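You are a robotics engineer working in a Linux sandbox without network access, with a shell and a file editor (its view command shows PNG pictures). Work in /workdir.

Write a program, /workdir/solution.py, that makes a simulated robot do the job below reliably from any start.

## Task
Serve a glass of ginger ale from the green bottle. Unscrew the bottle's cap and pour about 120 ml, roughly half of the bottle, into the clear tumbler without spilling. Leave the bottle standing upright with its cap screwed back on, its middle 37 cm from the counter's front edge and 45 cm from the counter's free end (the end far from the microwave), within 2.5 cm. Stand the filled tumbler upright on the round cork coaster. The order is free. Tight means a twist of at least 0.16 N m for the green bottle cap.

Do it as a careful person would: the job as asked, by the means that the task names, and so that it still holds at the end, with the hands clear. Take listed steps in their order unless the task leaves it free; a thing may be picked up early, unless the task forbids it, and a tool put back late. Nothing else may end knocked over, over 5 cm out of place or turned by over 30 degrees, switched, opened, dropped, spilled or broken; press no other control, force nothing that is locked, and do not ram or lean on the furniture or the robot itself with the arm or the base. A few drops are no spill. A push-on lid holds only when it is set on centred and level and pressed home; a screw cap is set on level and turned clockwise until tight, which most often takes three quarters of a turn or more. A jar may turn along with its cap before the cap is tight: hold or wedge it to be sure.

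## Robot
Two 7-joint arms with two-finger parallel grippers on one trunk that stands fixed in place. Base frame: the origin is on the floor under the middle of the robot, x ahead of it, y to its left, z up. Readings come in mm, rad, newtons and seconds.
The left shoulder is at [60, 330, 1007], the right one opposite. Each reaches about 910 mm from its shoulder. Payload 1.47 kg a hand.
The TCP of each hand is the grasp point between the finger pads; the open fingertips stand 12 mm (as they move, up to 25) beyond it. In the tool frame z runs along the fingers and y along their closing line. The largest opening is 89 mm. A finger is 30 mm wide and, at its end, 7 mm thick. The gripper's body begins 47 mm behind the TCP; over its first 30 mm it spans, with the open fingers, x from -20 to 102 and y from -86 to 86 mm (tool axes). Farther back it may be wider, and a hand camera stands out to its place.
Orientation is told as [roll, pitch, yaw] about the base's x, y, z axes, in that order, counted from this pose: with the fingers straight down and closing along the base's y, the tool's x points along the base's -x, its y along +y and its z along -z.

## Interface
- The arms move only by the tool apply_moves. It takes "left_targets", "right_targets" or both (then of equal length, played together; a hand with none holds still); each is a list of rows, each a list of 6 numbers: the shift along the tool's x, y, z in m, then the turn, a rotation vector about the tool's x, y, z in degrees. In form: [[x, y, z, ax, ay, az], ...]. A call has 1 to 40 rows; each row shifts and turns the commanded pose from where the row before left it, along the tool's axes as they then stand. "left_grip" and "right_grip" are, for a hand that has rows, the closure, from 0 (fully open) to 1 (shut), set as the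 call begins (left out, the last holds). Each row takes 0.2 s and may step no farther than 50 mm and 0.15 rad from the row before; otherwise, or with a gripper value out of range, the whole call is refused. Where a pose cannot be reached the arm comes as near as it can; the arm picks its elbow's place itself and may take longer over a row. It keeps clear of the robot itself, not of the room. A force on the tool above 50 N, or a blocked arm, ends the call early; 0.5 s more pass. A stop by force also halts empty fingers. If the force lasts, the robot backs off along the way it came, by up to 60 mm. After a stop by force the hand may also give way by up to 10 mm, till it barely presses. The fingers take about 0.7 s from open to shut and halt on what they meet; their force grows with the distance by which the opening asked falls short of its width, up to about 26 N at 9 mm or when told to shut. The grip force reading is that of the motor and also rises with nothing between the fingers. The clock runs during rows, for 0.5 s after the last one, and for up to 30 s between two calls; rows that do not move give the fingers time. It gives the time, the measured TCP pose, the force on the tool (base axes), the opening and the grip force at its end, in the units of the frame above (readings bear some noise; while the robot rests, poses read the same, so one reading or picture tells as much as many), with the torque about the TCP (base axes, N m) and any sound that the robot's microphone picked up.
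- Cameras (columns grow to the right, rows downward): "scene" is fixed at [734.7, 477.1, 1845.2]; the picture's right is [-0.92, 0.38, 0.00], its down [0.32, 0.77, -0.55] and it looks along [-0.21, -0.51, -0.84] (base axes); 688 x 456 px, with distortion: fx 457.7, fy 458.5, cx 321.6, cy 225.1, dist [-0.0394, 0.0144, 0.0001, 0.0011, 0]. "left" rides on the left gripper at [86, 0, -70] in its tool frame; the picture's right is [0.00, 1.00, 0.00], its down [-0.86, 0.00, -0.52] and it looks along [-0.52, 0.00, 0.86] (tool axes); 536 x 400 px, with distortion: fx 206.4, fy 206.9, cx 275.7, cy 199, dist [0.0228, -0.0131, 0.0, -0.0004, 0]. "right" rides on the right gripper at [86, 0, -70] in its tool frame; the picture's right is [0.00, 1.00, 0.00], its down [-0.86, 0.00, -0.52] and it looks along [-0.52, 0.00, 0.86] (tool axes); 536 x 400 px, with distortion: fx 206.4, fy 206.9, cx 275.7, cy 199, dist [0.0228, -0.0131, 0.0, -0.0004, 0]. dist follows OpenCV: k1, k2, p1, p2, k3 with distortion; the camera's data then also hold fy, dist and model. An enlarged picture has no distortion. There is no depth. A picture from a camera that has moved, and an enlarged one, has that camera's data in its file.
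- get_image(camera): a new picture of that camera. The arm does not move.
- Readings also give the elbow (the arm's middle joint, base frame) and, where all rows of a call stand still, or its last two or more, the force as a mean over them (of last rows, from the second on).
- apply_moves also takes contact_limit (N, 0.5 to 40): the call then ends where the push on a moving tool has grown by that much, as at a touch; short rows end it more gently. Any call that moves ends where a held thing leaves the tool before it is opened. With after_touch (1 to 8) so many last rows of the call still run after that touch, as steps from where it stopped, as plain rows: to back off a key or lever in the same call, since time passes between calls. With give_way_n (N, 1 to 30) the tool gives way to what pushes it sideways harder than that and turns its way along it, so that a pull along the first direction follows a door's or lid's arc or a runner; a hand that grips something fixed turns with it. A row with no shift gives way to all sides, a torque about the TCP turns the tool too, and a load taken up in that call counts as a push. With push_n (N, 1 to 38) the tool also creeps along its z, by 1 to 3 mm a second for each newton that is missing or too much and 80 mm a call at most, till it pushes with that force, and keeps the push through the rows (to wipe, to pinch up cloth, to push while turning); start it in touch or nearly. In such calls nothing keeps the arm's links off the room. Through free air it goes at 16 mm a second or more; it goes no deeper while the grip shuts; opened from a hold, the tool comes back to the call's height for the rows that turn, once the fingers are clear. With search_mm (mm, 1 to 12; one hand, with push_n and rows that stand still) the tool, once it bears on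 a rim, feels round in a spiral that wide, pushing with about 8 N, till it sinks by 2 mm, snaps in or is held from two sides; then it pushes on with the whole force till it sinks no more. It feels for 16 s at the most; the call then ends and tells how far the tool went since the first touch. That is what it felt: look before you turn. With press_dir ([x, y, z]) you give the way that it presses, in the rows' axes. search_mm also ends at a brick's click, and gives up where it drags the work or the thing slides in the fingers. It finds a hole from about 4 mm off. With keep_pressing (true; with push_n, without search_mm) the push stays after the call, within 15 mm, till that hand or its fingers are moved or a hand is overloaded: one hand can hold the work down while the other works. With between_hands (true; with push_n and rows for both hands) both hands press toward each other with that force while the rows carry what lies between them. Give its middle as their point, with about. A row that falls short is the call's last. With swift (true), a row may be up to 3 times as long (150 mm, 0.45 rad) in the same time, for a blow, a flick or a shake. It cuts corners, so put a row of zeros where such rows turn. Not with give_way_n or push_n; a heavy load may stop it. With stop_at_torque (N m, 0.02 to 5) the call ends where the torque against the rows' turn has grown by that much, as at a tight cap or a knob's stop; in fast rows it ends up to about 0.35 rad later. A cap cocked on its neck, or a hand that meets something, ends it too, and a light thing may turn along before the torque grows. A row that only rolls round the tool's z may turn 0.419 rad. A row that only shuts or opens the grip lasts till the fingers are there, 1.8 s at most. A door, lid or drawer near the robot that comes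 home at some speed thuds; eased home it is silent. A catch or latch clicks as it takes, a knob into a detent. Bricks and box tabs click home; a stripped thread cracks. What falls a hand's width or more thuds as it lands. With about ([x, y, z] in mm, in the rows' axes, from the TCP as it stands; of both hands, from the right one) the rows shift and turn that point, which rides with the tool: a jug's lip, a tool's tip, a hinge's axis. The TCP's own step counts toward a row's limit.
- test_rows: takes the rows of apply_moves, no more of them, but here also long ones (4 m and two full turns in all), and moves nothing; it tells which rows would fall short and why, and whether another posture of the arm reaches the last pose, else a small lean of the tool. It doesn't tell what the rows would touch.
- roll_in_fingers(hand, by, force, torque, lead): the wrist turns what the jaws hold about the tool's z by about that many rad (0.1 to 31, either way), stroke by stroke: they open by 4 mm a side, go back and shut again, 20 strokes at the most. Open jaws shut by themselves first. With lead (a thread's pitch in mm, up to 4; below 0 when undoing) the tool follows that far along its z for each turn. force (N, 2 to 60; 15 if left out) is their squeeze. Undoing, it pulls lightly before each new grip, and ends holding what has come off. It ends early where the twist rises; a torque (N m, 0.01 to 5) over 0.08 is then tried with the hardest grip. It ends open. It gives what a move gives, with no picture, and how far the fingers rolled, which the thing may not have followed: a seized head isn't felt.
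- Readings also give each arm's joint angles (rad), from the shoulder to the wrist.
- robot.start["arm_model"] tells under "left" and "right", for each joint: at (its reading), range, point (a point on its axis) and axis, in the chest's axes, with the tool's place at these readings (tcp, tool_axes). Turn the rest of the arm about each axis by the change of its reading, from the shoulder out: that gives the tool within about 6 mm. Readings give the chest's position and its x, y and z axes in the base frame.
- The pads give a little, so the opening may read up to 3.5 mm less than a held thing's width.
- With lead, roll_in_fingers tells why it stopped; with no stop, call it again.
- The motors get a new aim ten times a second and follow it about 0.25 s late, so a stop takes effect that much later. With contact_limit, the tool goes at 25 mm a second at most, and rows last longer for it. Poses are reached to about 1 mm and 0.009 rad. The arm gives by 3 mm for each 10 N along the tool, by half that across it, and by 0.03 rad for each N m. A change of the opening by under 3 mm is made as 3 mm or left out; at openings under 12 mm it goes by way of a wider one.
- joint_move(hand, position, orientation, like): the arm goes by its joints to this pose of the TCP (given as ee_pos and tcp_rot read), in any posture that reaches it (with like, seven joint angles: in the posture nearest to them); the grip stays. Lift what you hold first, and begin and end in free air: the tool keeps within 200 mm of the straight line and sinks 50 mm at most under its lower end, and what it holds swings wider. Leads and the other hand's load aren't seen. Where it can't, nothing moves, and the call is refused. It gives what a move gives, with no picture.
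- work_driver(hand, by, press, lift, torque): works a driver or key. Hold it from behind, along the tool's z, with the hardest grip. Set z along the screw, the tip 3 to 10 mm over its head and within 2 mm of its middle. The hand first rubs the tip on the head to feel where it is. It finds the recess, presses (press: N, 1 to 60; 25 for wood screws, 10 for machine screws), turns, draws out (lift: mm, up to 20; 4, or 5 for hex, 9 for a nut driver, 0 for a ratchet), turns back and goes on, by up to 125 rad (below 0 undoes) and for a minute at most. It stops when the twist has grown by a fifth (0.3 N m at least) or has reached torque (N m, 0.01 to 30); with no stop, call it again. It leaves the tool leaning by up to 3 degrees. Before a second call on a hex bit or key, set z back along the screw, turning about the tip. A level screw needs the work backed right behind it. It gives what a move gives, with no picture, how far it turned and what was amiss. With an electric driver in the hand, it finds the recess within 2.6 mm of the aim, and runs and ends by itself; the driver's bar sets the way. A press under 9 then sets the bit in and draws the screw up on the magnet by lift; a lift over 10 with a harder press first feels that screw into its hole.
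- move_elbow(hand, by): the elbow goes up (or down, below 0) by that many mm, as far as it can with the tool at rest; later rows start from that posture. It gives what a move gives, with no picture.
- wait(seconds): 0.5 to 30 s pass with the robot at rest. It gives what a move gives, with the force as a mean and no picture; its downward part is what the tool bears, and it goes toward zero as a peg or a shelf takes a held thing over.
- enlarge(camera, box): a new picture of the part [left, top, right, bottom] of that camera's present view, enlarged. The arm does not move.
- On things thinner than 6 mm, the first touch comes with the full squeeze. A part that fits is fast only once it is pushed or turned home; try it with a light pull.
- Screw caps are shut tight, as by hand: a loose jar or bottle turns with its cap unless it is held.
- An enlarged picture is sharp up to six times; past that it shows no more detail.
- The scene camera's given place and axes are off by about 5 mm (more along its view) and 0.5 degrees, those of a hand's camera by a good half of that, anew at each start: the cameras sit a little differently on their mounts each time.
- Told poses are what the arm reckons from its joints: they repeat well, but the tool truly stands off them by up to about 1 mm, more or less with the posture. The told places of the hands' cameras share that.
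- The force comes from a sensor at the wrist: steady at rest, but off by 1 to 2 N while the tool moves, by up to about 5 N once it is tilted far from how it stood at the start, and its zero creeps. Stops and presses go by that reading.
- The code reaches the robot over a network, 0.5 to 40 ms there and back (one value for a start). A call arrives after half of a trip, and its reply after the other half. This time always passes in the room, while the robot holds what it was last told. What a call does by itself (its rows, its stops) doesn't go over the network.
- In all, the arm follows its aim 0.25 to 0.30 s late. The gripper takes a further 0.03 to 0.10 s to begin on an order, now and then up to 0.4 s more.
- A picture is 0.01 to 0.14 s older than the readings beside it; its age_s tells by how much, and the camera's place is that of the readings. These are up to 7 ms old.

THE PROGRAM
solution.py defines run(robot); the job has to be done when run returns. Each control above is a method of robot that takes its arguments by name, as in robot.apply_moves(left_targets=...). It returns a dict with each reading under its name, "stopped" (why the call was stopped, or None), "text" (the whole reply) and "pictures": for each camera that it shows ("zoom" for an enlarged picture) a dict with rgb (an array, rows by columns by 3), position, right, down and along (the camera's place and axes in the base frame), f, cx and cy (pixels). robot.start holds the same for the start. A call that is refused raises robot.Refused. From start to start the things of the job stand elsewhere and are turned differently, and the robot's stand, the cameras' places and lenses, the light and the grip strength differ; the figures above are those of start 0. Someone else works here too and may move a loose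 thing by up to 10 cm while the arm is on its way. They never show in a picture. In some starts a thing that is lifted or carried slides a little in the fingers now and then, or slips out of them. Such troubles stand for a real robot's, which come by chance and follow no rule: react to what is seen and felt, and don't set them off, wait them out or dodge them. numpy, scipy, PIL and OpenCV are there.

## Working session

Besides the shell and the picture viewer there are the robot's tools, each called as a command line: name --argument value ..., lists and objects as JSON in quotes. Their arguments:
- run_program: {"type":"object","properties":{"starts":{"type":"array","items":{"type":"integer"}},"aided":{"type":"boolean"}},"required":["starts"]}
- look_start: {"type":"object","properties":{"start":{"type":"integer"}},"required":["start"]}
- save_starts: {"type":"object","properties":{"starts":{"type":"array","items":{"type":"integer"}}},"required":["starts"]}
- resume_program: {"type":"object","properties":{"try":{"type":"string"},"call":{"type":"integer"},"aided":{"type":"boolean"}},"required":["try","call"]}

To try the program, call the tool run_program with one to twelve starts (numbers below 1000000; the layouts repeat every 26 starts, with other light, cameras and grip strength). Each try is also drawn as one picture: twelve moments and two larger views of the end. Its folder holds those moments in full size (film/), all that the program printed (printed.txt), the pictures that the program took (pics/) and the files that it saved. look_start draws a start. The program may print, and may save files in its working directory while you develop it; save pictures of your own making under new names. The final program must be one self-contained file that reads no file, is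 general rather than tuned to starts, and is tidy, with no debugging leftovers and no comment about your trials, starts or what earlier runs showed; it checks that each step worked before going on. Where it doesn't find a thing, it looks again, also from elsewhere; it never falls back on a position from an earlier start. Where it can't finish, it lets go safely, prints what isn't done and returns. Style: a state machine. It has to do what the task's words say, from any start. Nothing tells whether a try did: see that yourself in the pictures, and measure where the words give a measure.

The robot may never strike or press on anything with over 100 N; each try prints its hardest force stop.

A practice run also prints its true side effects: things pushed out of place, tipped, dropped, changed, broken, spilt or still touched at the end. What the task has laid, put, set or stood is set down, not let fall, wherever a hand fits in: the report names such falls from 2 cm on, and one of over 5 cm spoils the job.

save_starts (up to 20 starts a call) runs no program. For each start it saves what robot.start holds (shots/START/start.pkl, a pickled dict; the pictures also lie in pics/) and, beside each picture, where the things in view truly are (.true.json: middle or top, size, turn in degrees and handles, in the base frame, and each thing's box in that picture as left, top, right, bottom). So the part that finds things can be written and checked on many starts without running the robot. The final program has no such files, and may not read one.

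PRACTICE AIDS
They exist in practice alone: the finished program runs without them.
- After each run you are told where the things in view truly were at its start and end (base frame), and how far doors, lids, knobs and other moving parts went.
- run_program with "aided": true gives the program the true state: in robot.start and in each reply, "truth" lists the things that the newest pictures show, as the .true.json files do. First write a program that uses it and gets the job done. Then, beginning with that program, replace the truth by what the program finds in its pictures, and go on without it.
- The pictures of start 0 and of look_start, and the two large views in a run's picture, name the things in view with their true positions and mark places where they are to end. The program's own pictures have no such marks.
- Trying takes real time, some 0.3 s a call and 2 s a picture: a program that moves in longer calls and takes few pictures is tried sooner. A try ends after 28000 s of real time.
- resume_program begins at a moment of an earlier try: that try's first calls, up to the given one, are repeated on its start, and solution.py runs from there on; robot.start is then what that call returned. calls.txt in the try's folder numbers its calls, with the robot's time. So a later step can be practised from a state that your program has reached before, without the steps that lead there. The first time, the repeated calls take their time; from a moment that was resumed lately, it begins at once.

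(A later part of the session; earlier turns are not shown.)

```bash
cd /workdir/dev && cat src/d_body.py src/e_job.py devlog.py mk.sh lg.sh
```

```text
# ---------------------------------------------------------------------------- the robot

class Body:
    """The robot's controls, in terms of poses in the base frame."""

    def __init__(self, robot):
        self.robot, self.now = robot, robot.start
        self.arms = {hand: Arm(self.now["arm_model"][hand], self.now["chest position"],
                               self.now["chest axes"]) for hand in HANDS}
        self.mounts = {camera: np.zeros(6) for camera in HANDS + ("scene",)}
        self.first_views = {camera: self.view(camera, self.now["pictures"][camera])
                            for camera in self.mounts}
        self.first_poses = {hand: self.pose(hand) for hand in HANDS}

    def call(self, control, **arguments):
        try:
            self.now = {**self.now, **getattr(self.robot, control)(**arguments)}
        except self.robot.Refused as refusal:
            raise Trouble(f"{control} was refused: {refusal}") from refusal
        return self.now

    def pose(self, hand):
        axes = Rotation.from_euler("xyz", self.now[hand + "_tcp_rot"]).as_matrix() @ FINGERS_DOWN
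        return np.array(self.now[hand + "_ee_pos"], float), axes

    def posture(self, hand):
        return np.array(self.now[hand + "_joint angles"], float)

    def width(self, hand):
        return self.now[hand + "_width"]

    def rows(self, hand, legs, step, swing):
        """The rows that take the tool past the ends of the legs."""
        (place, axes), rows = self.pose(hand), []
        for leg in legs:
            twist = turn_of(axes.T @ leg.axes)
            count = int(max(norm(leg.place - place) / step, norm(twist) / swing)) + 1
            for k in range(count):
                shift = (axes @ turn(twist * k / count)).T @ (leg.place - place) / count
                rows.append([*(shift / 1000).tolist(), *np.degrees(twist / count).tolist()])
            place, axes = leg.place, leg.axes
        return rows

    def play(self, hand, rows, **options):
        """Plays rows; tells why they were stopped, or None."""
        for k in range(0, len(rows), 40):
            if self.call("apply_moves", **{hand + "_targets": rows[k:k + 40]}, **options)["stopped"]:
                break
        return self.now["stopped"]

    def move(self, hand, legs, step=45.0, swing=0.14, **options):
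        """Moves the tool along the legs, and checks that it has arrived."""
        stopped = self.play(hand, self.rows(hand, legs, step, swing), **options)
        place, axes = self.pose(hand)
        if stopped or norm(place - legs[-1].place) > 6 or norm(turn_of(axes.T @ legs[-1].axes)) > 0.06:
            raise Trouble(f"the {hand} hand has not arrived ({stopped or 'it fell short'})")

    def shifted(self, hand, shift):
        place, axes = self.pose(hand)
        return Leg(place + shift, axes)

    def roll(self, hand, angle):
        """Rolls the tool about its own z."""
        count = int(abs(angle) / 0.41) + 1
        if self.play(hand, [[0.0] * 5 + [float(np.degrees(angle)) / count]] * count):
            raise Trouble(f"the {hand} hand was stopped as it rolled")

    def grip(self, hand, width):
        self.play(hand, [[0.0] * 6], **{hand + "_grip": float(1 - width / OPENING)})
        return self.width(hand)

    def go(self, hand, posture):
        """Takes the arm to a posture by its joints."""
        if np.abs(self.posture(hand) - posture).max() < 0.03:
            return
        (place,), (axes,), _, _ = self.arms[hand].forward(posture[None])
        with warnings.catch_warnings():
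            warnings.simplefilter("ignore")
            angles = Rotation.from_matrix(axes @ FINGERS_DOWN).as_euler("xyz")
        self.call("joint_move", hand=hand, position=place.tolist(), orientation=angles.tolist(),
                  like=posture.tolist())
        if self.now["stopped"] or norm(self.pose(hand)[0] - place) > 10:
            raise Trouble(f"the {hand} arm has not reached its posture")

    def bears(self, hand, seconds=0.5):
        """The downward force on the resting tool."""
        return -self.call("wait", seconds=seconds)[hand + "_mean force"][2]

    def solids(self, camera):
        """Clouds of points on the parts of the robot that can hide things from a camera."""
        solids = []
        for hand in HANDS:
            place, axes = self.pose(hand)
            boxes = hand_boxes(self.width(hand))
            for low, high in boxes[:-1] if hand == camera else boxes:
                points = box_points(np.minimum(low, high) - 1, np.maximum(low, high) + 1, 20.0)
                solids.append(place + points @ axes.T)
            if hand != camera:
                ball = unit(box_points((-1, -1, -1), (1, 1, 1), 0.9))
                middles = self.arms[hand].balls(self.posture(hand)[None])[0]
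                solids += [middle + radius * ball
                           for middle, radius in zip(middles[:LINKS], BALL_RADII)]
        return solids

    def view(self, camera, picture):
        return View(camera, picture, self.mounts[camera], self.solids(camera))

    def look(self, camera):
        return self.view(camera, self.call("get_image", camera=camera)["pictures"][camera])

    def outlook(self, camera):
        """What a camera would take in now, without a new picture."""
        view = copy.copy(self.first_views[camera])
        if camera in HANDS:
            (old_place, old_axes), (place, axes) = self.first_poses[camera], self.pose(camera)
            view.told_place = place + axes @ old_axes.T @ (view.told_place - old_place)
            view.told_axes = axes @ old_axes.T @ view.told_axes
        view.mask(self.solids(camera))
        return view

    def zoom(self, camera, points):
        """An enlarged picture of the part of a camera's view that holds the points."""
        view = self.outlook(camera)
        size = np.array(view.clear.shape[::-1])
        pixels = view.project(points[view.rays(points)[:, 2] > 15])
        if not len(pixels):
            return self.look(camera)
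        low, high = np.clip(pixels.min(0), 0, size), np.clip(pixels.max(0), 0, size)
        span = size * np.clip(((high - low) / size).max(), 1 / 6, 1)
        low = np.clip((low + high - span) / 2, 0, size - span)
        box = [int(v) for v in (*low, *(low + span))]
        return self.view(camera, self.call("enlarge", camera=camera, box=box)["pictures"]["zoom"])


# ---------------------------------------------------------------------------- the job

THINGS = ("bottle", "coaster", "tumbler")
EXTENTS = {**SIZES, "coaster": (COASTER_R, COASTER_H)}

# Poses (place, yaw, pitch) from which the left hand looks at the counter; the right one's mirror them.
LOOKOUTS = [((400, 260, 1220), -90, 90), ((480, 220, 1190), 0, 90), ((600, 240, 1180), 0, 48)]


def hull(name, foot, reach):
    """Points round the space that a thing takes up within reach of this foot."""
    radius, height = EXTENTS[name]
    ring = foot + circle(radius + reach, 16)
    return np.vstack([ring, ring + height * UP])


class Job:
    """The state machine.  Each state is a method that returns the next state, or None at the end."""

    def __init__(self, robot):
        self.body = Body(robot)
        self.planner = Planner(self.body.arms)
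        self.world = None
        self.held = {}              # hand: (name, grip) of the bottle or tumbler in it
        self.cap_off = False        # the cap is in the capper's fingers
        self.cap_tight = True
        self.poured = 0.0
        self.served = False
        self.site = None            # where the tumbler is to be filled
        self.errand = None          # (name, target, way) of the next thing to carry
        self.serving = None
        self.setbacks = 0

    def run(self):
        state = self.survey
        while state:
            try:
                state = state()
            except Trouble as trouble:
                print(f"{state.__name__}: {trouble}")
                self.setbacks += 1
                if state == self.give_up:
                    break
                state = self.recover if self.setbacks <= 14 else self.give_up
        for line in self.left_undone():
            print("Not done:", line)

    def left_undone(self):
        if not self.served:
            yield f"the pour ({self.poured:.0f} ml are in the tumbler)"
        if self.cap_off or not self.cap_tight:
            yield "the cap is not tight on the bottle"
        if not self.world or not self.in_place("bottle"):
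            yield "the bottle is not at its place"
        if not self.world or not self.in_place("tumbler"):
            yield "the tumbler is not on the coaster"

    def home(self, name):
        """Where a thing is to end."""
        return self.world.goal if name == "bottle" else self.world.feet["coaster"] + COASTER_H * UP

    def in_place(self, name):
        return norm(self.world.feet[name] - self.home(name)) < 13

    # ------------------------------------------------------------------------ looking

    def sight(self, name, camera, near, reach):
        """Where a thing stands, if an enlarged picture shows it within reach of near."""
        view = self.body.zoom(camera, hull(name, near, reach))
        low, high = near[:2] - reach, near[:2] + reach + 1
        foot, score = find_thing(name, [view], low, high, near[2], not self.cap_off)[0]
        if score >= 1 and name == "tumbler" and self.world:
            z = self.world.top + COASTER_H * (norm((foot - self.world.feet["coaster"])[:2]) < 45)
            if abs(z - foot[2]) > 1:
                foot, score = find_thing(name, [view], foot[:2] - 20, foot[:2] + 20, z)[0]
        return foot if score >= 1 else None

    def cameras_on(self, name, near):
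        """The cameras that have a thing's place in view, the best first."""
        points = hull(name, near, 0)
        views = [self.body.outlook(camera) for camera in self.body.mounts]
        rated = [(view.shows(points) - norm(view.place - near) / 3000, view.camera) for view in views]
        return [camera for rating, camera in sorted(rated, reverse=True) if rating > 0.2]

    def confirm(self, name, hand, tolerance=15.0):
        """Looks at a thing with a hand's camera; it has to stand about where it was."""
        was = self.world.feet[name]
        foot = self.sight(name, hand, was, 25)
        if foot is None:
            foot = self.sight(name, hand, was, 120)
        if foot is None:
            raise Trouble(f"the {name} does not show where it stood")
        self.world.feet[name] = foot
        if norm(foot - was) > tolerance:
            raise Trouble(f"the {name} has moved by {norm(foot - was):.0f} mm")
        return foot

    def find_again(self, name):
        """Looks for a thing near its last place, and then all over the counter."""
        for reach in (25, 120):
            for camera in self.cameras_on(name, self.world.feet[name])[:2]:
                foot = self.sight(name, camera, self.world.feet[name], reach)
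                if foot is not None:
                    return foot
        return self.search(name, self.tour(), self.world.corner)

    def tour(self):
        """Pictures of the counter from the lookouts of both hands."""
        body, views = self.body, []
        hands = [hand for hand in HANDS if hand not in self.held]
        for hand in hands:
            self.rise(hand)
            body.go(hand, self.planner.posture(hand, *LOOKOUTS[0]))
        for k, (place, yaw, pitch) in enumerate(LOOKOUTS):
            rows = {hand: body.rows(hand, [Leg(np.multiply(place, (1, SIDE[hand], 1)),
                                               aim(SIDE[hand] * yaw, pitch))], 48, 0.145)
                    for hand in hands}
            if k and hands:
                count = max(map(len, rows.values()))
                body.call("apply_moves", **{hand + "_targets": (some + [[0.0] * 6] * count)[:count]
                                            for hand, some in rows.items()})
            views += [body.look(hand) for hand in hands]
        return views

    def search(self, name, views, corner):
        """Finds a thing anywhere on the counter, and makes sure of it in enlarged pictures."""
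        low, high = corner[:2] + 15, np.array([corner[0] + COUNTER_DEPTH - 20, 620.0])
        found = find_thing(name, views, low, high, corner[2], not self.cap_off)
        if name != "tumbler" and found[0][1] >= 1:
            return found[0][0]
        guesses = [(foot, 25) for foot, _ in found]
        guesses += [(spot.astype(float), 110) for spot in
                    plan_grid(np.maximum(low, (0, -600)) + 100, high - (150, 0), 200, corner[2]).reshape(-1, 3)]
        for near, reach in guesses:
            for camera in self.cameras_on(name, near)[:2 if reach < 50 else 1]:
                foot = self.sight(name, camera, near, reach)
                if foot is not None:
                    return foot
        raise Trouble(f"the {name} is not to be found")

    # ------------------------------------------------------------------------ handling

    def rise(self, hand):
        """Takes a hand up into free air."""
        top = self.world.top if self.world else COUNTER_HEIGHT
        short = top + FREE_H - self.body.pose(hand)[0][2]
        if short > 10:
            self.body.move(hand, [self.body.shifted(hand, short * UP)])

    def park(self, hand):
        self.rise(hand)
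        self.body.go(hand, self.planner.parked[hand])

    def swing_in(self, hand, posture):
        """Takes the working arm to a posture, with the other one out of its way."""
        self.park(OTHER[hand])
        if not self.planner.swing_cost(self.world, hand, self.body.posture(hand), posture) < 5:
            self.park(hand)
        self.body.go(hand, posture)

    def take(self, name, way):
        """Reaches for a thing, looking at it on the way, and grips it."""
        body, hand = self.body, way.hand
        self.swing_in(hand, way.posture)
        for k in (1, 2):
            leg = reach_legs(self.world, name, self.confirm(name, hand), way.grip, way.first)[k]
            body.move(hand, [leg], step=45.0 if k == 1 else 20.0)
        self.held[hand] = (name, way.grip)
        body.grip(hand, 0.0)
        self.check_hold(hand)

    def check_hold(self, hand):
        name, grip = self.held[hand]
        if abs(self.body.width(hand) - grip.width) > 4:
            raise Trouble(f"the {name} is not in the {hand} hand as it should be")

    def carry(self, hand, legs):
        self.body.move(hand, legs, step=28.0, swing=0.1)
        self.check_hold(hand)

    def set_down(self, hand, foot):
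        """Lowers what a hand holds till it stands at the foot."""
        name, grip = self.held[hand]
        leg = Leg(foot + (grip.height - 6) * UP, self.body.pose(hand)[1])
        stopped = self.body.play(hand, self.body.rows(hand, [leg], 3.5, 0.1), contact_limit=3.5)
        self.world.feet[name] = at(self.body.pose(hand)[0], foot[2])
        if not stopped:
            raise Trouble(f"the {name} has not touched down")

    def let_go(self, hand):
        """Opens a hand and draws it back from the thing and up."""
        self.body.grip(hand, OPENING)
        self.held.pop(hand, None)
        self.body.move(hand, [self.body.shifted(hand, -STANDOFF * self.body.pose(hand)[1][:, 2])], 30.0)

    # ------------------------------------------------------------------------ states

    def survey(self):
        """Finds the counter's corner, the clutter and the things."""
        views = list(self.body.first_views.values()) + self.tour()
        if self.setbacks:
            views.append(self.body.look("scene"))
        top = calibrate(views, self.body.mounts)
        grid, agreement = bare_top(views, top)
        corner = find_corner(views, grid, agreement)
        feet = {name: self.search(name, views, corner) for name in THINGS}
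        self.world = World(corner, find_clutter(views, grid, agreement, corner), feet)
        return self.decide

    def send(self, name, target):
        """Plans to carry a thing to the target, if need be by way of another spot."""
        limits = ((HOLDER,), [BODY_GRIP] if name == "bottle" else None) if self.cap_off else ()
        way = self.planner.transfer(self.world, name, target, *limits)
        if way:
            self.errand = (name, target, way)
            return True
        spots = self.world.free_spots(name, (480, -200), (720, 300), 80)
        foot = self.world.feet[name]
        spots = spots[(norm(spots - foot) > 90) & (norm(spots - target) > 90)]
        for spot in spots[np.argsort(norm(spots - foot) + norm(spots - target))[:6]]:
            if self.planner.transfer(self.world.supposing(**{name: spot}), name, target, *limits):
                way = self.planner.transfer(self.world, name, spot, *limits)
                if way:
                    self.errand = (name, spot, way)
                    return True
        return False

    def decide(self):
        """Chooses the next step from how things stand."""
        world = self.world
        if self.served and self.cap_tight:
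            astray = [name for name in ("tumbler", "bottle") if not self.in_place(name)]
            if not astray:
                return self.inspect
            if any(self.send(name, self.home(name)) for name in astray):
                return self.transfer
            raise Trouble(f"there is no way to move the {astray[0]}")
        if not self.served and (self.site is None or norm(self.site - world.feet["tumbler"]) > 15):
            self.site = next((site for site in self.planner.sites(world)
                              if norm(site - world.feet["tumbler"]) < 15
                              or self.send("tumbler", site)), None)
            if self.site is None:
                raise Trouble("there is no place to fill the tumbler at")
            if norm(self.site - world.feet["tumbler"]) >= 15:
                return self.transfer
        self.serving = self.planner.serving(world)
        if not self.serving:
            self.site = None
            raise Trouble("there is no way to open the bottle and pour")
        if norm(self.serving.station - world.feet["bottle"]) < 1:
            return self.hold
        if not self.send("bottle", self.serving.station):
            raise Trouble("there is no way to fetch the bottle")
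        return self.transfer

    def transfer(self):
        """Carries a thing low over the counter and stands it at its target."""
        name, target, way = self.errand
        hand, on_coaster = way.hand, target[2] > self.world.top + 1
        self.take(name, way)
        stops = [(self.world.feet[name], way.first), (way.via, (way.first + way.last) / 2),
                 (target, way.last)]
        legs = carry_legs(name, way.grip, stops)
        self.carry(hand, legs[:1])
        self.body.look(hand)
        self.carry(hand, legs[1:-1])
        if on_coaster:
            target = self.confirm("coaster", hand) + COASTER_H * UP
            self.carry(hand, carry_legs(name, way.grip, [(target, way.last)])[:1])
        else:
            self.body.look(hand)
        self.set_down(hand, target)
        self.let_go(hand)
        self.confirm(name, hand)
        self.rise(hand)
        return self.decide

    def hold(self):
        """The holder grips the bottle where it is to be opened."""
        self.take("bottle", self.serving)
        return self.uncap if not self.cap_off else self.recap if self.served else self.pour

    def over_neck(self, outline, side):
        """Brings the capper over the bottle's neck, and finds the neck's middle.

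        Two pictures, half a turn apart, cancel what is amiss with the camera's mount.
        """
        body, foot = self.body, self.world.feet["bottle"]
        yaw = bearing(foot - body.arms[CAPPER].shoulder) + 90 * side
        body.move(CAPPER, [cap_leg(foot, h, yaw) for h in (FREE_H + 10, CAP_LOOK_H)],
                  **({} if self.cap_off else {CAPPER + "_grip": 1 - CAP_OPENING / OPENING}))
        found = []
        for k in range(2):
            if k:
                body.roll(CAPPER, side * np.pi)
            view = body.zoom(CAPPER, foot + np.vstack([circle(24, 8) + h * UP for h in (125, 200)]))
            shift, score = best_offset(edge_score([view], "glow", outline, foot), 7, 0.1)
            print("neck", shift, score)
            found.append(foot + shift)
        return np.mean(found, 0), yaw - 180 * side

    def uncap(self):
        """The capper unscrews the cap and keeps it."""
        body = self.body
        foot, yaw = self.over_neck(disc_outline(CAP_R - 0.3, CAP_TOP), 1)
        self.world.feet["bottle"] = foot
        body.move(CAPPER, [cap_leg(foot, h, yaw) for h in (CAP_LOOK_H - 10, CAP_GRIP_H)], 15.0)
        if abs(body.grip(CAPPER, 0.0) - 2 * CAP_R) > 3:
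            raise Trouble("the cap is not between the fingers")
        body.zoom(CAPPER, foot + np.vstack([circle(24, 8) + h * UP for h in (125, 165)]))
        self.cap_tight = False
        text = body.call("roll_in_fingers", hand=CAPPER, by=-24.0, force=40.0, lead=-THREAD_PITCH)["text"]
        if "come off" not in text:
            raise Trouble("the cap has not come off")
        self.cap_off = True
        body.move(CAPPER, [body.shifted(CAPPER, 15 * UP)], 8.0)
        self.park(CAPPER)
        return self.recap if self.served else self.pour

    def pour(self):
        body, plan = self.body, self.serving
        foot = self.world.feet["bottle"]
        body.look(HOLDER)
        lifted = carry_legs("bottle", BODY_GRIP, [(foot, plan.first)])[:1]
        self.carry(HOLDER, lifted)
        self.carry(HOLDER, [pour_leg(self.world.feet["tumbler"], plan.yaw, 0)])
        body.look(HOLDER)
        tumbler = self.confirm("tumbler", HOLDER)
        self.carry(HOLDER, [pour_leg(tumbler, plan.yaw, tilt) for tilt in (22, 35)])
        body.look(HOLDER)
        self.carry(HOLDER, [pour_leg(tumbler, plan.yaw, tilt) for tilt in (22, 0)])
        self.served = True
        self.carry(HOLDER, lifted)
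        self.set_down(HOLDER, foot)
        body.grip(HOLDER, 70.0)
        body.move(HOLDER, [Leg(foot + BODY_GRIP.height * UP, aim(plan.first, BODY_GRIP.pitch))])
        body.grip(HOLDER, 0.0)
        body.look(HOLDER)
        return self.recap

    def recap(self):
        body = self.body
        foot, yaw = self.over_neck(disc_outline(RING_R, RING_TOP - 1), -1)
        body.move(CAPPER, [cap_leg(foot, h, yaw) for h in (CAP_LOOK_H - 10, CAP_GRIP_H + 17)], 15.0)
        body.look(HOLDER)
        body.play(CAPPER, [[0.0] * 6] * 2, push_n=8.0, search_mm=4.0)
        body.look(HOLDER)
        body.play(CAPPER, [[0.0] * 5 + [15.0]] * 10, push_n=5.0)
        body.look(HOLDER)
        body.call("roll_in_fingers", hand=CAPPER, by=18.0, force=40.0, lead=THREAD_PITCH, torque=0.3)
        self.cap_off, self.cap_tight = False, True
        body.grip(CAPPER, CAP_OPENING)
        self.rise(CAPPER)
        body.look(HOLDER)
        body.grip(CAPPER, OPENING)
        self.park(CAPPER)
        self.let_go(HOLDER)
        self.confirm("bottle", HOLDER)
        self.rise(HOLDER)
        return self.decide

    def inspect(self):
        """With the hands clear, looks at everything once more."""
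        for hand in HANDS:
            self.park(hand)
        for name in THINGS:
            self.world.feet[name] = self.find_again(name)
        return None if self.in_place("bottle") and self.in_place("tumbler") else self.decide

    def make_safe(self):
        """Stands down what the hands hold, and takes them into free air."""
        body = self.body
        for hand in list(self.held):
            name, grip = self.held[hand]
            place = body.pose(hand)[0]
            if abs(body.width(hand) - grip.width) < 4:
                leg = body.shifted(hand, (self.world.top + grip.height - 6 - place[2]) * UP)
                body.play(hand, body.rows(hand, [leg], 3.5, 0.1), contact_limit=3.5)
            self.world.feet[name] = at(place, self.world.top)
            self.let_go(hand)
        for hand in HANDS:
            self.rise(hand)

    def recover(self):
        """After a setback: lets go safely and looks where everything is."""
        if not self.world:
            return self.survey
        self.make_safe()
        for name in THINGS:
            self.world.feet[name] = self.find_again(name)
        return self.decide

    def give_up(self):
        self.make_safe()


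def run(robot):
    Job(robot).run()


# ---- dev logging
import pickle as _pk, traceback as _tb
np.set_printoptions(precision=2, suppress=True, linewidth=200)
_L = open('log.txt', 'w'); _N = [0]; _TR = {}; _T0 = time.time(); _pr = print
def print(*a):
    _pr(*a, file=_L); _L.flush()
def say(*a):
    print(*a); _pr(*a)
_call = Body.call
def _c(self, control, **kw):
    t = time.time(); _N[0] += 1
    self.now = {k: v for k, v in self.now.items() if 'mean force' not in k and k != 'truth'}
    brief = {k: (len(v) if k.endswith('targets') else (np.round(v, 2).tolist() if isinstance(v, (list, float)) else v)) for k, v in kw.items() if k not in ('position', 'orientation')}
    try: r = _call(self, control, **kw)
    except Trouble as e:
        print('#%d' % _N[0], control, brief, 'REFUSED', e); raise
    hs = [h for h in HANDS if h+'_targets' in kw or kw.get('hand') == h] or (list(HANDS) if control == 'wait' else [])
    extra = [l for l in r['text'].split('\n') if not l.startswith(('left_', 'right_', 'chest', 'clock', 'truth')) and l.strip() and 'picture' not in l[:40]]
    print('#%d t=%.1f (%.0fs)' % (_N[0], r['clock'], time.time()-t), control, brief, *['| %s p%s w%.1f F%s T%s q%s' % (h[0], r[h+'_ee_pos'], r[h+'_width'], r.get(h+'_mean force', r[h+'_ft_force']), r[h+'_ft_torque'], np.round(r[h+'_joint angles'], 2).tolist()) for h in hs], 'STOP %s' % r['stopped'] if r['stopped'] else '', [e[:260] for e in extra] if extra and control not in ('enlarge', 'get_image') else '')
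    for th in r.get('truth') or []:
        if any(w in th['name'] for w in ('green', 'tumbler', 'coaster')) and 'centre' in th:
            c = np.array(th['centre'])
            if th['name'] not in _TR or norm(c-_TR[th['name']]) > 1.2: print('      truth', th['name'], c, {k: v for k, v in th.items() if k not in ('name', 'centre', 'box', 'size', 'turn')} or '')
            _TR[th['name']] = c
    return r
Body.call = _c
_view = Body.view
def _v(self, camera, picture):
    v = _view(self, camera, picture)
    d = {k: x for k, x in picture.items() if k != 'rgb'}
    _pk.dump(dict(camera=camera, picture=d, png=cv2.imencode('.jpg', v.rgb[:, :, ::-1], [1, 97])[1], mount=v.mount.copy(), clear=cv2.imencode('.png', v.clear)[1], truth=dict(_TR), state={k: x for k, x in self.now.items() if k not in ('pictures', 'text')}), open('v%03d_%s.pkl' % (_N[0], camera), 'wb'))
    return v
Body.view = _v
_ft = find_thing
def find_thing(name, views, *a):
    r = _ft(name, views, *a); print('      find', name, len(views), [(f.round(1).tolist(), round(float(s), 2)) for f, s in r]); return r
def _wrap(n):
    f = getattr(Job, n)
    def g(self):
        print('=====', n)
        def plain(v):
            if isinstance(v, World): return ('W', {k: x for k, x in vars(v).items()})
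            if isinstance(v, Grip): return ('G', tuple(v))
            if isinstance(v, types.SimpleNamespace): return ('S', {k: plain(x) for k, x in vars(v).items()})
            if isinstance(v, dict): return ('D', {k: plain(x) for k, x in v.items()})
            if isinstance(v, tuple): return ('T', [plain(x) for x in v])
            return ('V', v)
        if n in ('hold', 'uncap', 'pour', 'recap', 'transfer'):
            _pk.dump((n, {k: plain(v) for k, v in vars(self).items() if k not in ('body', 'planner')}, self.body.mounts, {c: (v.rgb.shape, v.focal, v.middle, v.dist, v.told_place, v.told_axes) for c, v in self.body.first_views.items()}, self.body.first_poses), open('job%03d.pkl' % _N[0], 'wb'))
        try: r = f(self)
        except Trouble as e:
            _pr('#%d' % _N[0], n, 'TROUBLE', e); raise
        if n == 'decide': print('   errand', self.errand, '\n   serving', self.serving)
        if n == 'survey': print('   corner', self.world.corner, self.body.mounts)
        if n in STOP_AFTER: return None
        return r
    g.__name__ = n; setattr(Job, n, g)
STOP_AFTER = ()
for _n in ('survey', 'decide', 'transfer', 'hold', 'uncap', 'pour', 'recap', 'inspect', 'recover', 'give_up'): _wrap(_n)
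def run(robot):
    j = Job(robot)
    try: j.run()
    except Exception: say(_tb.format_exc()[-900:])
    _pr('end t=%.0f real=%.0f calls=%d setbacks=%d' % (j.body.now['clock'], time.time()-_T0, _N[0], j.setbacks), list(j.left_undone()))
#!/bin/bash
cat "$@" > /workdir/solution.py; python3 -m py_compile /workdir/solution.py && echo ok
#!/bin/bash
# compact log: lg.sh run from to
python3 - "$@" <<'P'
import sys,re
a=int(sys.argv[2]) if len(sys.argv)>2 else 0; b=int(sys.argv[3]) if len(sys.argv)>3 else 9999; n=0
for l in open('/workdir/runs/'+sys.argv[1]+'/log.txt'):
    m=re.match(r'#(\d+)',l)
    if m: n=int(m[1])
    if not a<=n<=b: continue
    l=re.sub(r"\"(left|right) joints allow[^\"]*(\"|$),? ?","",l); l=re.sub(r"; the commanded pose now[^[]*","",l); l=l.replace(" []","")
    l=re.sub(r"'(left|right)_targets'",'n',l); l=re.sub(r", 'like': \[[^]]*\]","",l); l=re.sub(r" q\[[^]]*\]","",l); l=l.replace('apply_moves ','').replace("'","").replace(', ',',')
    l=re.sub(r"\{yaw: ([-\d.]+),tilt: ([\d.]+),foot_top_z: (\[.*\])\}",r"yaw \1 tilt \2 \3",l); l=re.sub(r",box: \[.*\]","",l); l=re.sub(r' +',' ',l)
    if l.startswith((' errand',' serving',' 2.',' -')) : continue
    print(l.rstrip()[:330])
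P
```

```bash
cd /workdir/dev && ./lg.sh 009_start0 0 200 | cut -c1-260
```

```text
===== survey
#1 t=2.4 (4s) joint_move {hand: left} | l p[399.7,260.3,1220.5] w88.8 F[-0.1,-0.1,0.3] T[0.02,-0.02,-0.01]
 truth green bottle [ 699. -309. 999.] yaw -24.0 tilt 0 [925.0,1074.0]
 truth tumbler [545. -47. 971.] yaw 110.0 tilt 0 [925.0,1017.0]
 truth coaster [438. 301. 928.] yaw -22.0 tilt 0 [925.0,931.0]
#2 t=4.5 (4s) joint_move {hand: right} | r p[400.5,-260.5,1220.0] w88.8 F[0.0,0.0,-0.1] T[-0.01,0.01,0.01]
 truth green bottle cap [ 699. -309. 1070.] yaw -24.0 tilt 0 [1062.0,1077.0]
#3 t=4.5 (2s) get_image {camera: left}
#4 t=4.5 (1s) get_image {camera: right}
#5 t=7.3 (4s) {n: 11,n: 11} | l p[479.9,219.8,1190.5] w88.8 F[0.3,0.2,0.3] T[-0.01,0.04,0.0] | r p[479.2,-218.8,1189.8] w88.8 F[-0.1,0.3,-0.1] T[-0.04,-0.01,0.02]
#6 t=7.3 (2s) get_image {camera: left}
#7 t=7.3 (1s) get_image {camera: right}
#8 t=9.4 (3s) {n: 6,n: 6} | l p[599.9,240.2,1179.6] w88.8 F[0.9,-0.9,0.2] T[0.1,0.11,0.09] | r p[600.2,-240.0,1181.2] w88.8 F[0.0,1.0,0.9] T[-0.12,0.09,-0.1]
#9 t=9.4 (2s) get_image {camera: left}
#10 t=9.4 (1s) get_image {camera: right}
 find bottle 9 [([698.8,-308.4,923.8],2.0)]
 find coaster 9 [([438.0,301.2,923.8],2.56)]
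 find tumbler 9 [([545.0,-46.0,923.8],1.52),([470.7,280.5,923.8],0.48),([628.8,462.7,923.8],0.18)]
#11 t=9.4 (9s) enlarge {camera: left}
 find tumbler 1 [([545.2,-47.5,923.8],2.18),([567.6,-50.8,923.8],0.17),([546.2,-22.6,923.8],0.17)]
 corner [ 334. -700. 923.77] {left: array([ 1.82, 1.11,-0.66,-0. , 0. , 0. ]),right: array([ 2.33, 0.33,-1.01, 0. ,-0. ,-0.01]),scene: array([-0.63, 1.06,-1.94,-0. , 0. ,-0.01])}
===== decide
===== transfer
#12 t=31.9 (30s) joint_move {hand: left} | l p[349.5,520.0,1214.9] w88.8 F[0.1,-0.4,0.2] T[0.06,0.03,0.0]
#13 t=33.3 (4s) joint_move {hand: right} | r p[669.4,-292.7,1151.9] w88.8 F[-0.1,0.2,0.4] T[-0.02,0.01,0.0]
#14 t=33.3 (2s) enlarge {camera: right}
 find bottle 1 [([698.0,-309.4,923.8],1.38)]
#15 t=34.2 (2s) {n: 1} | r p[667.8,-293.0,1150.3] w88.8 F[-0.3,0.4,0.2] T[-0.06,-0.02,-0.01]
#16 t=34.2 (2s) enlarge {camera: right}
 find bottle 1 [([698.2,-309.2,923.8],1.5)]
#17 t=35.6 (3s) {n: 4} | r p[697.8,-310.4,1079.3] w88.8 F[-0.2,0.3,0.9] T[-0.01,0.04,0.0]
#18 t=37.0 (4s) {n: 1,right_grip: 1.0} | r p[697.8,-310.0,1079.6] w30.0 F[-0.03,-0.01,0.99] T[0.02,-0.07,-0.01]
 truth green bottle [ 698. -310. 1000.] yaw -24.0 tilt 0 [925.0,1074.0]
#19 t=37.9 (4s) {n: 1} | r p[697.9,-308.5,1104.7] w30.0 F[-0.4,0.3,-1.0] T[-0.01,0.01,0.0]
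 truth green bottle [ 698. -309. 1025.] yaw -23.0 tilt 0 [950.0,1099.0]
 truth green bottle cap [ 699. -308. 1095.] yaw -23.0 tilt 1 [1087.0,1103.0]
#20 t=37.9 (2s) get_image {camera: right}
#21 t=43.4 (21s) {n: 24} | r p[432.2,180.1,1104.2] w30.0 F[0.3,0.5,-1.8] T[-0.1,0.07,-0.02]
 truth green bottle [ 433. 181. 1024.] yaw 29.0 tilt 0 [950.0,1099.0]
 truth green bottle cap [ 432. 181. 1095.] yaw 29.0 tilt 0 [1087.0,1102.0]
#22 t=43.4 (3s) get_image {camera: right}
#23 t=46.0 (9s) {n: 10,contact_limit: 3.5} | r p[429.2,180.0,1079.3] w30.0 F[-0.1,0.9,-1.1] T[-0.11,0.02,-0.04] STOP stopped in row 10 (right hand): the force on the tool changed by as much as was asked["stopped in row 10 (right hand): the force on the tool ch
 truth green bottle [ 430. 181. 1000.] yaw 29.0 tilt 0 [925.0,1074.0]
 truth green bottle cap [ 429. 181. 1070.] yaw 29.0 tilt 0 [1063.0,1078.0]
#24 t=47.2 (4s) {n: 1,right_grip: 0.0} | r p[429.0,180.1,1079.8] w88.8 F[-0.13,1.14,-0.16] T[-0.2,0.0,-0.07]
#25 t=48.4 (4s) {n: 3} | r p[398.0,166.4,1152.0] w88.8 F[-0.2,1.0,0.3] T[-0.15,0.0,-0.05]
#26 t=48.4 (2s) enlarge {camera: right}
 find bottle 1 [([428.8,178.2,923.0],1.02)]
===== decide
===== hold
#27 t=50.5 (8s) joint_move {hand: left} | l p[350.1,519.9,1214.8] w88.8 F[-0.1,-0.2,-0.1] T[0.02,-0.01,0.0]
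#28 t=54.3 (11s) joint_move {hand: right} | r p[414.0,99.9,1149.0] w88.8 F[-1.1,1.3,1.0] T[-0.21,0.04,-0.18]
#29 t=54.3 (2s) enlarge {camera: right}
 find bottle 1 [([431.6,183.8,923.0],1.16)]
#30 t=55.8 (6s) {n: 4} | r p[415.3,105.5,991.1] w88.8 F[-1.1,1.2,1.1] T[-0.21,0.02,-0.18]
#31 t=55.8 (3s) enlarge {camera: right}
 find bottle 1 [([431.6,180.4,923.0],1.12)]
#32 t=57.3 (5s) {n: 4} | r p[431.8,180.8,983.8] w88.8 F[-0.8,1.4,1.1] T[-0.21,0.03,-0.15]
#33 t=59.2 (6s) {n: 1,right_grip: 1.0} | r p[431.3,181.0,983.7] w52.4 F[-0.96,1.37,1.41] T[-0.26,0.0,-0.14]
 truth green bottle [ 431. 181. 1000.] yaw 28.0 tilt 0 [925.0,1074.0]
===== uncap
#34 t=61.8 (7s) {n: 9,left_grip: 0.48} | l p[432.7,180.4,1132.4] w46.4 F[0.1,-0.3,0.0] T[0.05,0.01,0.0]
#35 t=61.8 (2s) enlarge {camera: left}
neck [-6.95 7.85 0. ] 0.06664711236953735
#36 t=64.0 (5s) {n: 8} | l p[432.6,180.5,1132.1] w46.4 F[0.0,-0.2,0.2] T[0.03,0.0,0.0]
#37 t=64.0 (1s) enlarge {camera: left}
neck [-0.44 3.34 0. ] 0.5148285652200381
#38 t=65.4 (3s) {n: 4} | l p[428.5,186.5,1087.2] w46.4 F[0.2,-0.1,0.1] T[0.02,0.02,0.0]
#39 t=66.6 (4s) {n: 1,left_grip: 1.0} | l p[429.6,186.5,1088.0] w30.4 F[2.73,-1.03,0.31] T[0.05,-0.11,0.27]
 truth green bottle [ 428. 182. 1000.] yaw 29.0 tilt 0 [925.0,1074.0]
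 truth green bottle cap [ 428. 182. 1070.] yaw 29.0 tilt 0 [1062.0,1078.0]
#40 t=66.6 (2s) enlarge {camera: left}
#41 t=126.8 (204s) roll_in_fingers {hand: left,by: -24.0,force: 40.0,lead: -3.0} | l p[431.2,179.7,1100.4] w30.4 F[0.0,-0.3,0.2] T[0.05,-0.01,-0.01] STOP it has come off its thread and is still held [fingers rolled: -13.806,strokes: 6,stopped: it has come off 
 truth green bottle [ 431. 179. 1000.] yaw 30.0 tilt 0 [925.0,1074.0]
 truth green bottle cap [ 431. 179. 1082.] yaw 105.0 tilt 0 [1075.0,1090.0]
#42 t=127.7 (5s) {n: 2} | l p[431.6,179.5,1115.9] w30.4 F[0.2,-0.3,0.0] T[0.05,0.03,0.0]
 truth green bottle cap [ 431. 179. 1097.] yaw 105.0 tilt 0 [1090.0,1105.0]
#43 t=128.5 (4s) {n: 1} | l p[431.2,180.1,1148.2] w30.4 F[0.1,-0.3,-0.1] T[0.05,0.02,-0.01]
 truth green bottle cap [ 430. 180. 1130.] yaw 105.0 tilt 0 [1122.0,1138.0]
#44 t=132.1 (16s) joint_move {hand: left} | l p[349.7,520.5,1215.1] w30.4 F[0.4,-0.6,0.1] T[0.08,0.06,0.0]
 truth green bottle cap [ 350. 520. 1197.] yaw -4.0 tilt 1 [1189.0,1205.0]
===== pour
#45 t=132.1 (2s) get_image {camera: right}
#46 t=133.0 (4s) {n: 1} | r p[428.5,185.8,1009.8] w52.0 F[-0.6,1.6,-1.5] T[-0.18,0.04,-0.1]
 truth green bottle [ 428. 185. 1026.] yaw 29.0 tilt 0 [951.0,1101.0]
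#47 t=134.9 (10s) {n: 7} | r p[447.5,8.5,1011.6] w51.6 F[-0.8,2.0,1.9] T[-0.12,0.15,-0.1]
 truth green bottle [ 451. 15. 1001.] yaw 14.0 tilt 22 [918.0,1084.0]
#48 t=134.9 (3s) get_image {camera: right}
#49 t=134.9 (2s) enlarge {camera: right}
 find tumbler 1 [([546.5,-45.8,923.8],1.8),([568.3,-24.7,923.8],0.42),([534.9,-20.3,923.8],0.21)]
#50 t=137.1 (9s) {n: 7} | r p[458.2,5.6,1021.6] w51.6 F[-0.4,1.5,-0.6] T[-0.31,0.11,-0.13]
 truth green bottle [ 457. 15. 1013.] yaw 12.0 tilt 40 [934.0,1091.0]
#51 t=137.1 (2s) get_image {camera: right}
#52 t=139.1 (9s) {n: 7} | r p[449.1,11.4,1011.4] w51.6 F[-2.3,2.6,3.4] T[-0.06,0.24,-0.06]
 truth green bottle [ 452. 18. 1001.] yaw 14.0 tilt 22 [918.0,1084.0]
#53 t=141.1 (9s) {n: 7} | r p[428.6,184.9,1008.5] w51.6 F[-0.6,0.6,3.3] T[-0.18,0.06,-0.04]
 truth green bottle [ 429. 188. 1000.] yaw 35.0 tilt 0 [925.0,1074.0]
#54 t=142.1 (4s) {n: 9,contact_limit: 3.5} | r p[428.6,185.0,1008.5] w51.6 F[-0.3,1.8,1.5] T[-0.15,0.03,-0.1] STOP stopped in row 2 (right hand): the force on the tool changed by as much as was asked["stopped in row 2 (right hand): the force on the tool change
#55 t=143.1 (6s) {n: 1,right_grip: 0.21} | r p[428.6,185.0,1008.6] w70.0 F[-0.51,1.33,1.31] T[-0.23,0.05,-0.07]
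#56 t=144.0 (5s) {n: 1} | r p[427.8,185.8,982.9] w70.0 F[-0.5,1.2,1.3] T[-0.26,0.05,-0.07]
#57 t=145.7 (7s) {n: 1,right_grip: 1.0} | r p[428.4,185.4,984.1] w51.6 F[-0.2,1.41,1.47] T[-0.26,0.09,-0.06]
 truth green bottle [ 428. 188. 1000.] yaw 35.0 tilt 0 [925.0,1074.0]
#58 t=145.7 (2s) get_image {camera: right}
===== recap
#59 t=150.2 (18s) {n: 19} | l p[428.8,184.6,1133.0] w30.0 F[0.0,-0.1,0.4] T[0.01,0.0,-0.01]
 truth green bottle cap [ 429. 184. 1115.] yaw -143.0 tilt 1 [1107.0,1123.0]
#60 t=150.2 (2s) enlarge {camera: left}
neck [-0.86 2.96 0. ] 0.40211131423711777
#61 t=152.4 (10s) {n: 8} | l p[428.2,184.6,1133.1] w30.0 F[0.0,-0.2,0.1] T[0.03,-0.01,0.0]
#62 t=152.4 (2s) enlarge {camera: left}
neck [0.77 3.42 0. ] 0.5597138032317162
#63 t=153.7 (5s) {n: 3} | l p[428.6,188.7,1104.5] w30.0 F[0.0,-0.1,0.1] T[0.01,-0.01,-0.01]
 truth green bottle cap [ 428. 188. 1086.] yaw 40.0 tilt 1 [1079.0,1094.0]
#64 t=153.7 (2s) get_image {camera: right}
#65 t=171.5 (85s) {n: 2,push_n: 8.0,search_mm: 4.0} | l p[429.4,189.4,1094.3] w30.0 F[-0.92,-0.38,7.68] T[-0.04,0.4,-0.05] [the left tool went since the first touch: [0.6,1.3,0.1]]
 truth green bottle cap [ 429. 189. 1076.] yaw 41.0 tilt 0 [1069.0,1084.0]
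#66 t=171.5 (3s) get_image {camera: right}
#67 t=174.1 (14s) {n: 10,push_n: 5.0} | l p[429.9,189.3,1093.0] w30.0 F[-5.7,-1.5,4.2] T[0.07,0.15,0.01]
#68 t=174.1 (2s) get_image {camera: right}
#69 t=226.7 (195s) roll_in_fingers {hand: left,by: 18.0,force: 40.0,lead: 3.0,torque: 0.3} | l p[428.2,189.3,1088.5] w45.1 F[-0.03,-0.47,0.05] T[0.05,-0.03,-0.02] STOP the twist at the wrist rose to the torque asked for [fingers rolled: 9.966,strokes: 6,stoppe
 truth green bottle [ 428. 188. 1000.] yaw 33.0 tilt 0 [925.0,1074.0]
 truth green bottle cap [ 428. 188. 1070.] yaw 38.0 tilt 0 [1062.0,1078.0]
#70 t=227.4 (4s) {n: 1,left_grip: 0.48} | l p[428.2,189.3,1088.5] w45.1 F[-0.03,-0.38,0.05] T[0.05,-0.01,-0.02]
#71 t=228.4 (4s) {n: 2} | l p[428.3,189.6,1148.6] w45.1 F[0.0,-0.3,0.0] T[0.06,0.0,-0.03]
#72 t=228.4 (2s) get_image {camera: right}
#73 t=229.7 (4s) {n: 1,left_grip: 0.0} | l p[428.3,189.3,1148.8] w88.3 F[0.05,-0.33,0.0] T[0.04,0.02,-0.02]
#74 t=232.3 (8s) joint_move {hand: left} | l p[350.8,519.2,1215.2] w88.3 F[-0.2,-0.3,0.1] T[0.05,-0.03,-0.01]
#75 t=233.5 (4s) {n: 1,right_grip: 0.0} | r p[428.4,185.9,983.6] w88.8 F[0.08,1.17,1.46] T[-0.24,0.05,-0.02]
#76 t=234.8 (4s) {n: 3} | r p[412.5,107.7,989.9] w88.8 F[-0.6,1.2,1.0] T[-0.22,0.03,-0.09]
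#77 t=234.8 (2s) enlarge {camera: right}
 find bottle 1 [([429.0,186.3,923.0],1.04)]
#78 t=236.5 (6s) {n: 4} | r p[412.5,107.8,1149.5] w88.8 F[-0.4,1.3,1.2] T[-0.25,0.04,-0.07]
===== decide
===== transfer
#79 t=252.4 (48s) joint_move {hand: right} | r p[349.6,-520.2,1215.5] w88.8 F[0.2,0.2,0.0] T[-0.06,0.06,0.01]
#80 t=255.0 (10s) joint_move {hand: left} | l p[536.2,-19.2,1148.5] w88.3 F[-0.4,0.1,0.1] T[0.0,-0.06,0.0]
#81 t=255.0 (2s) enlarge {camera: left}
 find tumbler 1 [([544.3,-46.7,923.8],2.83),([575.5,-67.8,923.8],0.24),([533.8,-65.8,923.8],0.11)]
#82 t=257.0 (6s) {n: 2} | l p[534.2,-23.4,1072.9] w88.3 F[-0.3,0.1,-0.3] T[-0.04,-0.05,-0.01]
#83 t=257.0 (2s) enlarge {camera: left}
 find tumbler 1 [([544.0,-46.7,923.8],2.89),([517.1,-50.7,923.8],0.17),([549.6,-64.0,923.8],0.07)]
#84 t=258.6 (5s) {n: 4} | l p[543.5,-46.1,998.7] w88.8 F[-0.6,0.0,0.1] T[0.01,-0.09,0.02]
#85 t=260.1 (6s) {n: 1,left_grip: 1.0} | l p[543.3,-46.2,998.9] w77.5 F[-0.69,0.22,1.57] T[0.01,-0.07,0.0]
 truth tumbler [544. -48. 971.] yaw 110.0 tilt 0 [925.0,1017.0]
#86 t=261.1 (4s) {n: 2} | l p[544.0,-46.5,1028.5] w77.5 F[-0.4,0.2,-2.6] T[-0.03,-0.06,-0.01]
 truth tumbler [ 545. -48. 1001.] yaw 110.0 tilt 1 [954.0,1047.0]
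#87 t=261.1 (2s) get_image {camera: left}
#88 t=266.1 (20s) {n: 22} | l p[439.3,300.8,1030.0] w77.2 F[-0.3,-0.2,-2.6] T[0.02,-0.03,-0.01]
 truth tumbler [ 440. 298. 1001.] yaw 115.0 tilt 1 [954.0,1048.0]
#89 t=266.1 (2s) enlarge {camera: left}
 find coaster 1 [([438.1,301.1,923.8],1.69)]
#90 t=267.0 (5s) {n: 1} | l p[438.5,301.2,1030.4] w77.2 F[-0.2,0.3,-2.8] T[-0.04,-0.03,-0.02]
#91 t=269.4 (12s) {n: 10,contact_limit: 3.5} | l p[437.7,300.9,1006.0] w77.2 F[-0.5,0.0,-1.9] T[0.02,-0.03,0.0] STOP stopped in row 10 (left hand): the force on the tool changed by as much as was asked["stopped in row 10 (left hand): the force on the tool chan
 truth tumbler [439. 299. 977.] yaw 115.0 tilt 0 [931.0,1023.0]
#92 t=270.4 (4s) {n: 1,left_grip: 0.0} | l p[437.8,300.9,1006.0] w88.8 F[-0.51,0.05,-0.18] T[0.03,-0.06,0.0]
#93 t=271.6 (5s) {n: 3} | l p[425.7,325.1,1081.4] w88.8 F[-0.2,0.1,-0.2] T[-0.03,-0.03,-0.02]
#94 t=271.6 (2s) enlarge {camera: left}
 find tumbler 1 [([437.5,299.4,929.8],2.83),([415.9,299.6,929.8],0.26),([444.7,321.9,929.8],0.13)]
#95 t=272.9 (4s) {n: 2} | l p[426.2,325.1,1149.2] w88.8 F[-0.4,0.3,-0.3] T[-0.06,-0.07,-0.02]
===== decide
===== transfer
#96 t=276.0 (12s) joint_move {hand: left} | l p[350.1,519.9,1215.1] w88.8 F[0.1,-0.5,0.0] T[0.07,0.01,-0.02]
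#97 t=279.2 (12s) joint_move {hand: right} | r p[428.6,106.7,1148.7] w88.8 F[-0.3,0.8,1.0] T[-0.21,0.01,-0.01]
#98 t=279.2 (2s) enlarge {camera: right}
 find bottle 1 [([429.0,190.9,923.0],1.21)]
#99 t=281.5 (9s) {n: 4} | r p[429.0,111.6,991.7] w88.8 F[-0.1,1.1,0.8] T[-0.2,0.02,0.02]
#100 t=281.5 (2s) enlarge {camera: right}
 find bottle 1 [([429.6,186.7,923.0],1.44)]
#101 t=283.1 (5s) {n: 4} | r p[428.3,187.2,984.1] w88.8 F[-0.2,0.6,0.8] T[-0.19,0.02,0.0]
#102 t=284.8 (6s) {n: 1,right_grip: 1.0} | r p[428.6,187.0,984.3] w52.8 F[-0.1,0.85,0.88] T[-0.17,0.01,0.02]
#103 t=285.7 (3s) {n: 1} | r p[429.7,187.1,1010.2] w52.8 F[-0.5,1.0,-1.6] T[-0.19,0.01,-0.03]
 truth green bottle [ 429. 188. 1025.] yaw 34.0 tilt 0 [951.0,1100.0]
 truth green bottle cap [ 429. 188. 1096.] yaw 38.0 tilt 0 [1088.0,1103.0]
#104 t=285.7 (2s) get_image {camera: right}
#105 t=290.5 (17s) {n: 20} | r p[704.4,-249.9,1012.4] w52.4 F[-0.1,1.9,-1.1] T[-0.16,0.2,-0.24]
 truth green bottle [ 705. -249. 1027.] yaw -25.0 tilt 0 [952.0,1102.0]
 truth green bottle cap [ 705. -249. 1097.] yaw -20.0 tilt 0 [1090.0,1105.0]
#106 t=290.5 (2s) get_image {camera: right}
#107 t=293.3 (10s) {n: 10,contact_limit: 3.5} | r p[704.6,-250.2,985.3] w52.4 F[0.5,1.8,1.2] T[-0.17,0.19,-0.22] STOP stopped in row 10 (right hand): the force on the tool changed by as much as was asked["stopped in row 10 (right hand): the force on the tool c
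 truth green bottle [ 705. -250. 1000.] yaw -25.0 tilt 0 [925.0,1074.0]
 truth green bottle cap [ 705. -249. 1070.] yaw -20.0 tilt 0 [1062.0,1078.0]
#108 t=295.2 (4s) {n: 1,right_grip: 0.0} | r p[704.6,-250.3,984.0] w88.8 F[0.16,1.77,1.42] T[-0.16,0.21,-0.25]
#109 t=297.2 (4s) {n: 3} | r p[633.4,-286.1,991.8] w88.8 F[-0.2,1.8,1.6] T[-0.18,0.23,-0.24]
#110 t=297.2 (2s) enlarge {camera: right}
 find bottle 1 [([708.3,-248.0,923.8],1.01)]
#111 t=299.5 (4s) {n: 4} | r p[633.4,-286.3,1147.7] w88.8 F[-0.2,1.7,1.6] T[-0.17,0.23,-0.22]
===== decide
===== inspect
#112 t=300.3 (2s) joint_move {hand: left} | l p[350.4,519.8,1215.1] w88.8 F[0.0,-0.6,-0.3] T[0.08,0.0,-0.02]
#113 t=303.9 (8s) joint_move {hand: right} | r p[349.9,-520.6,1214.6] w88.8 F[0.6,0.0,0.1] T[-0.02,0.1,0.03]
#114 t=303.9 (3s) enlarge {camera: scene}
 find bottle 1 [([704.9,-244.7,923.8],1.33)]
#115 t=303.9 (2s) enlarge {camera: left}
 find coaster 1 [([438.1,302.0,923.8],1.85)]
#116 t=303.9 (2s) enlarge {camera: left}
 find tumbler 1 [([438.3,298.7,929.8],1.85),([414.6,275.9,929.8],0.38),([414.0,299.4,929.8],0.12)]
```

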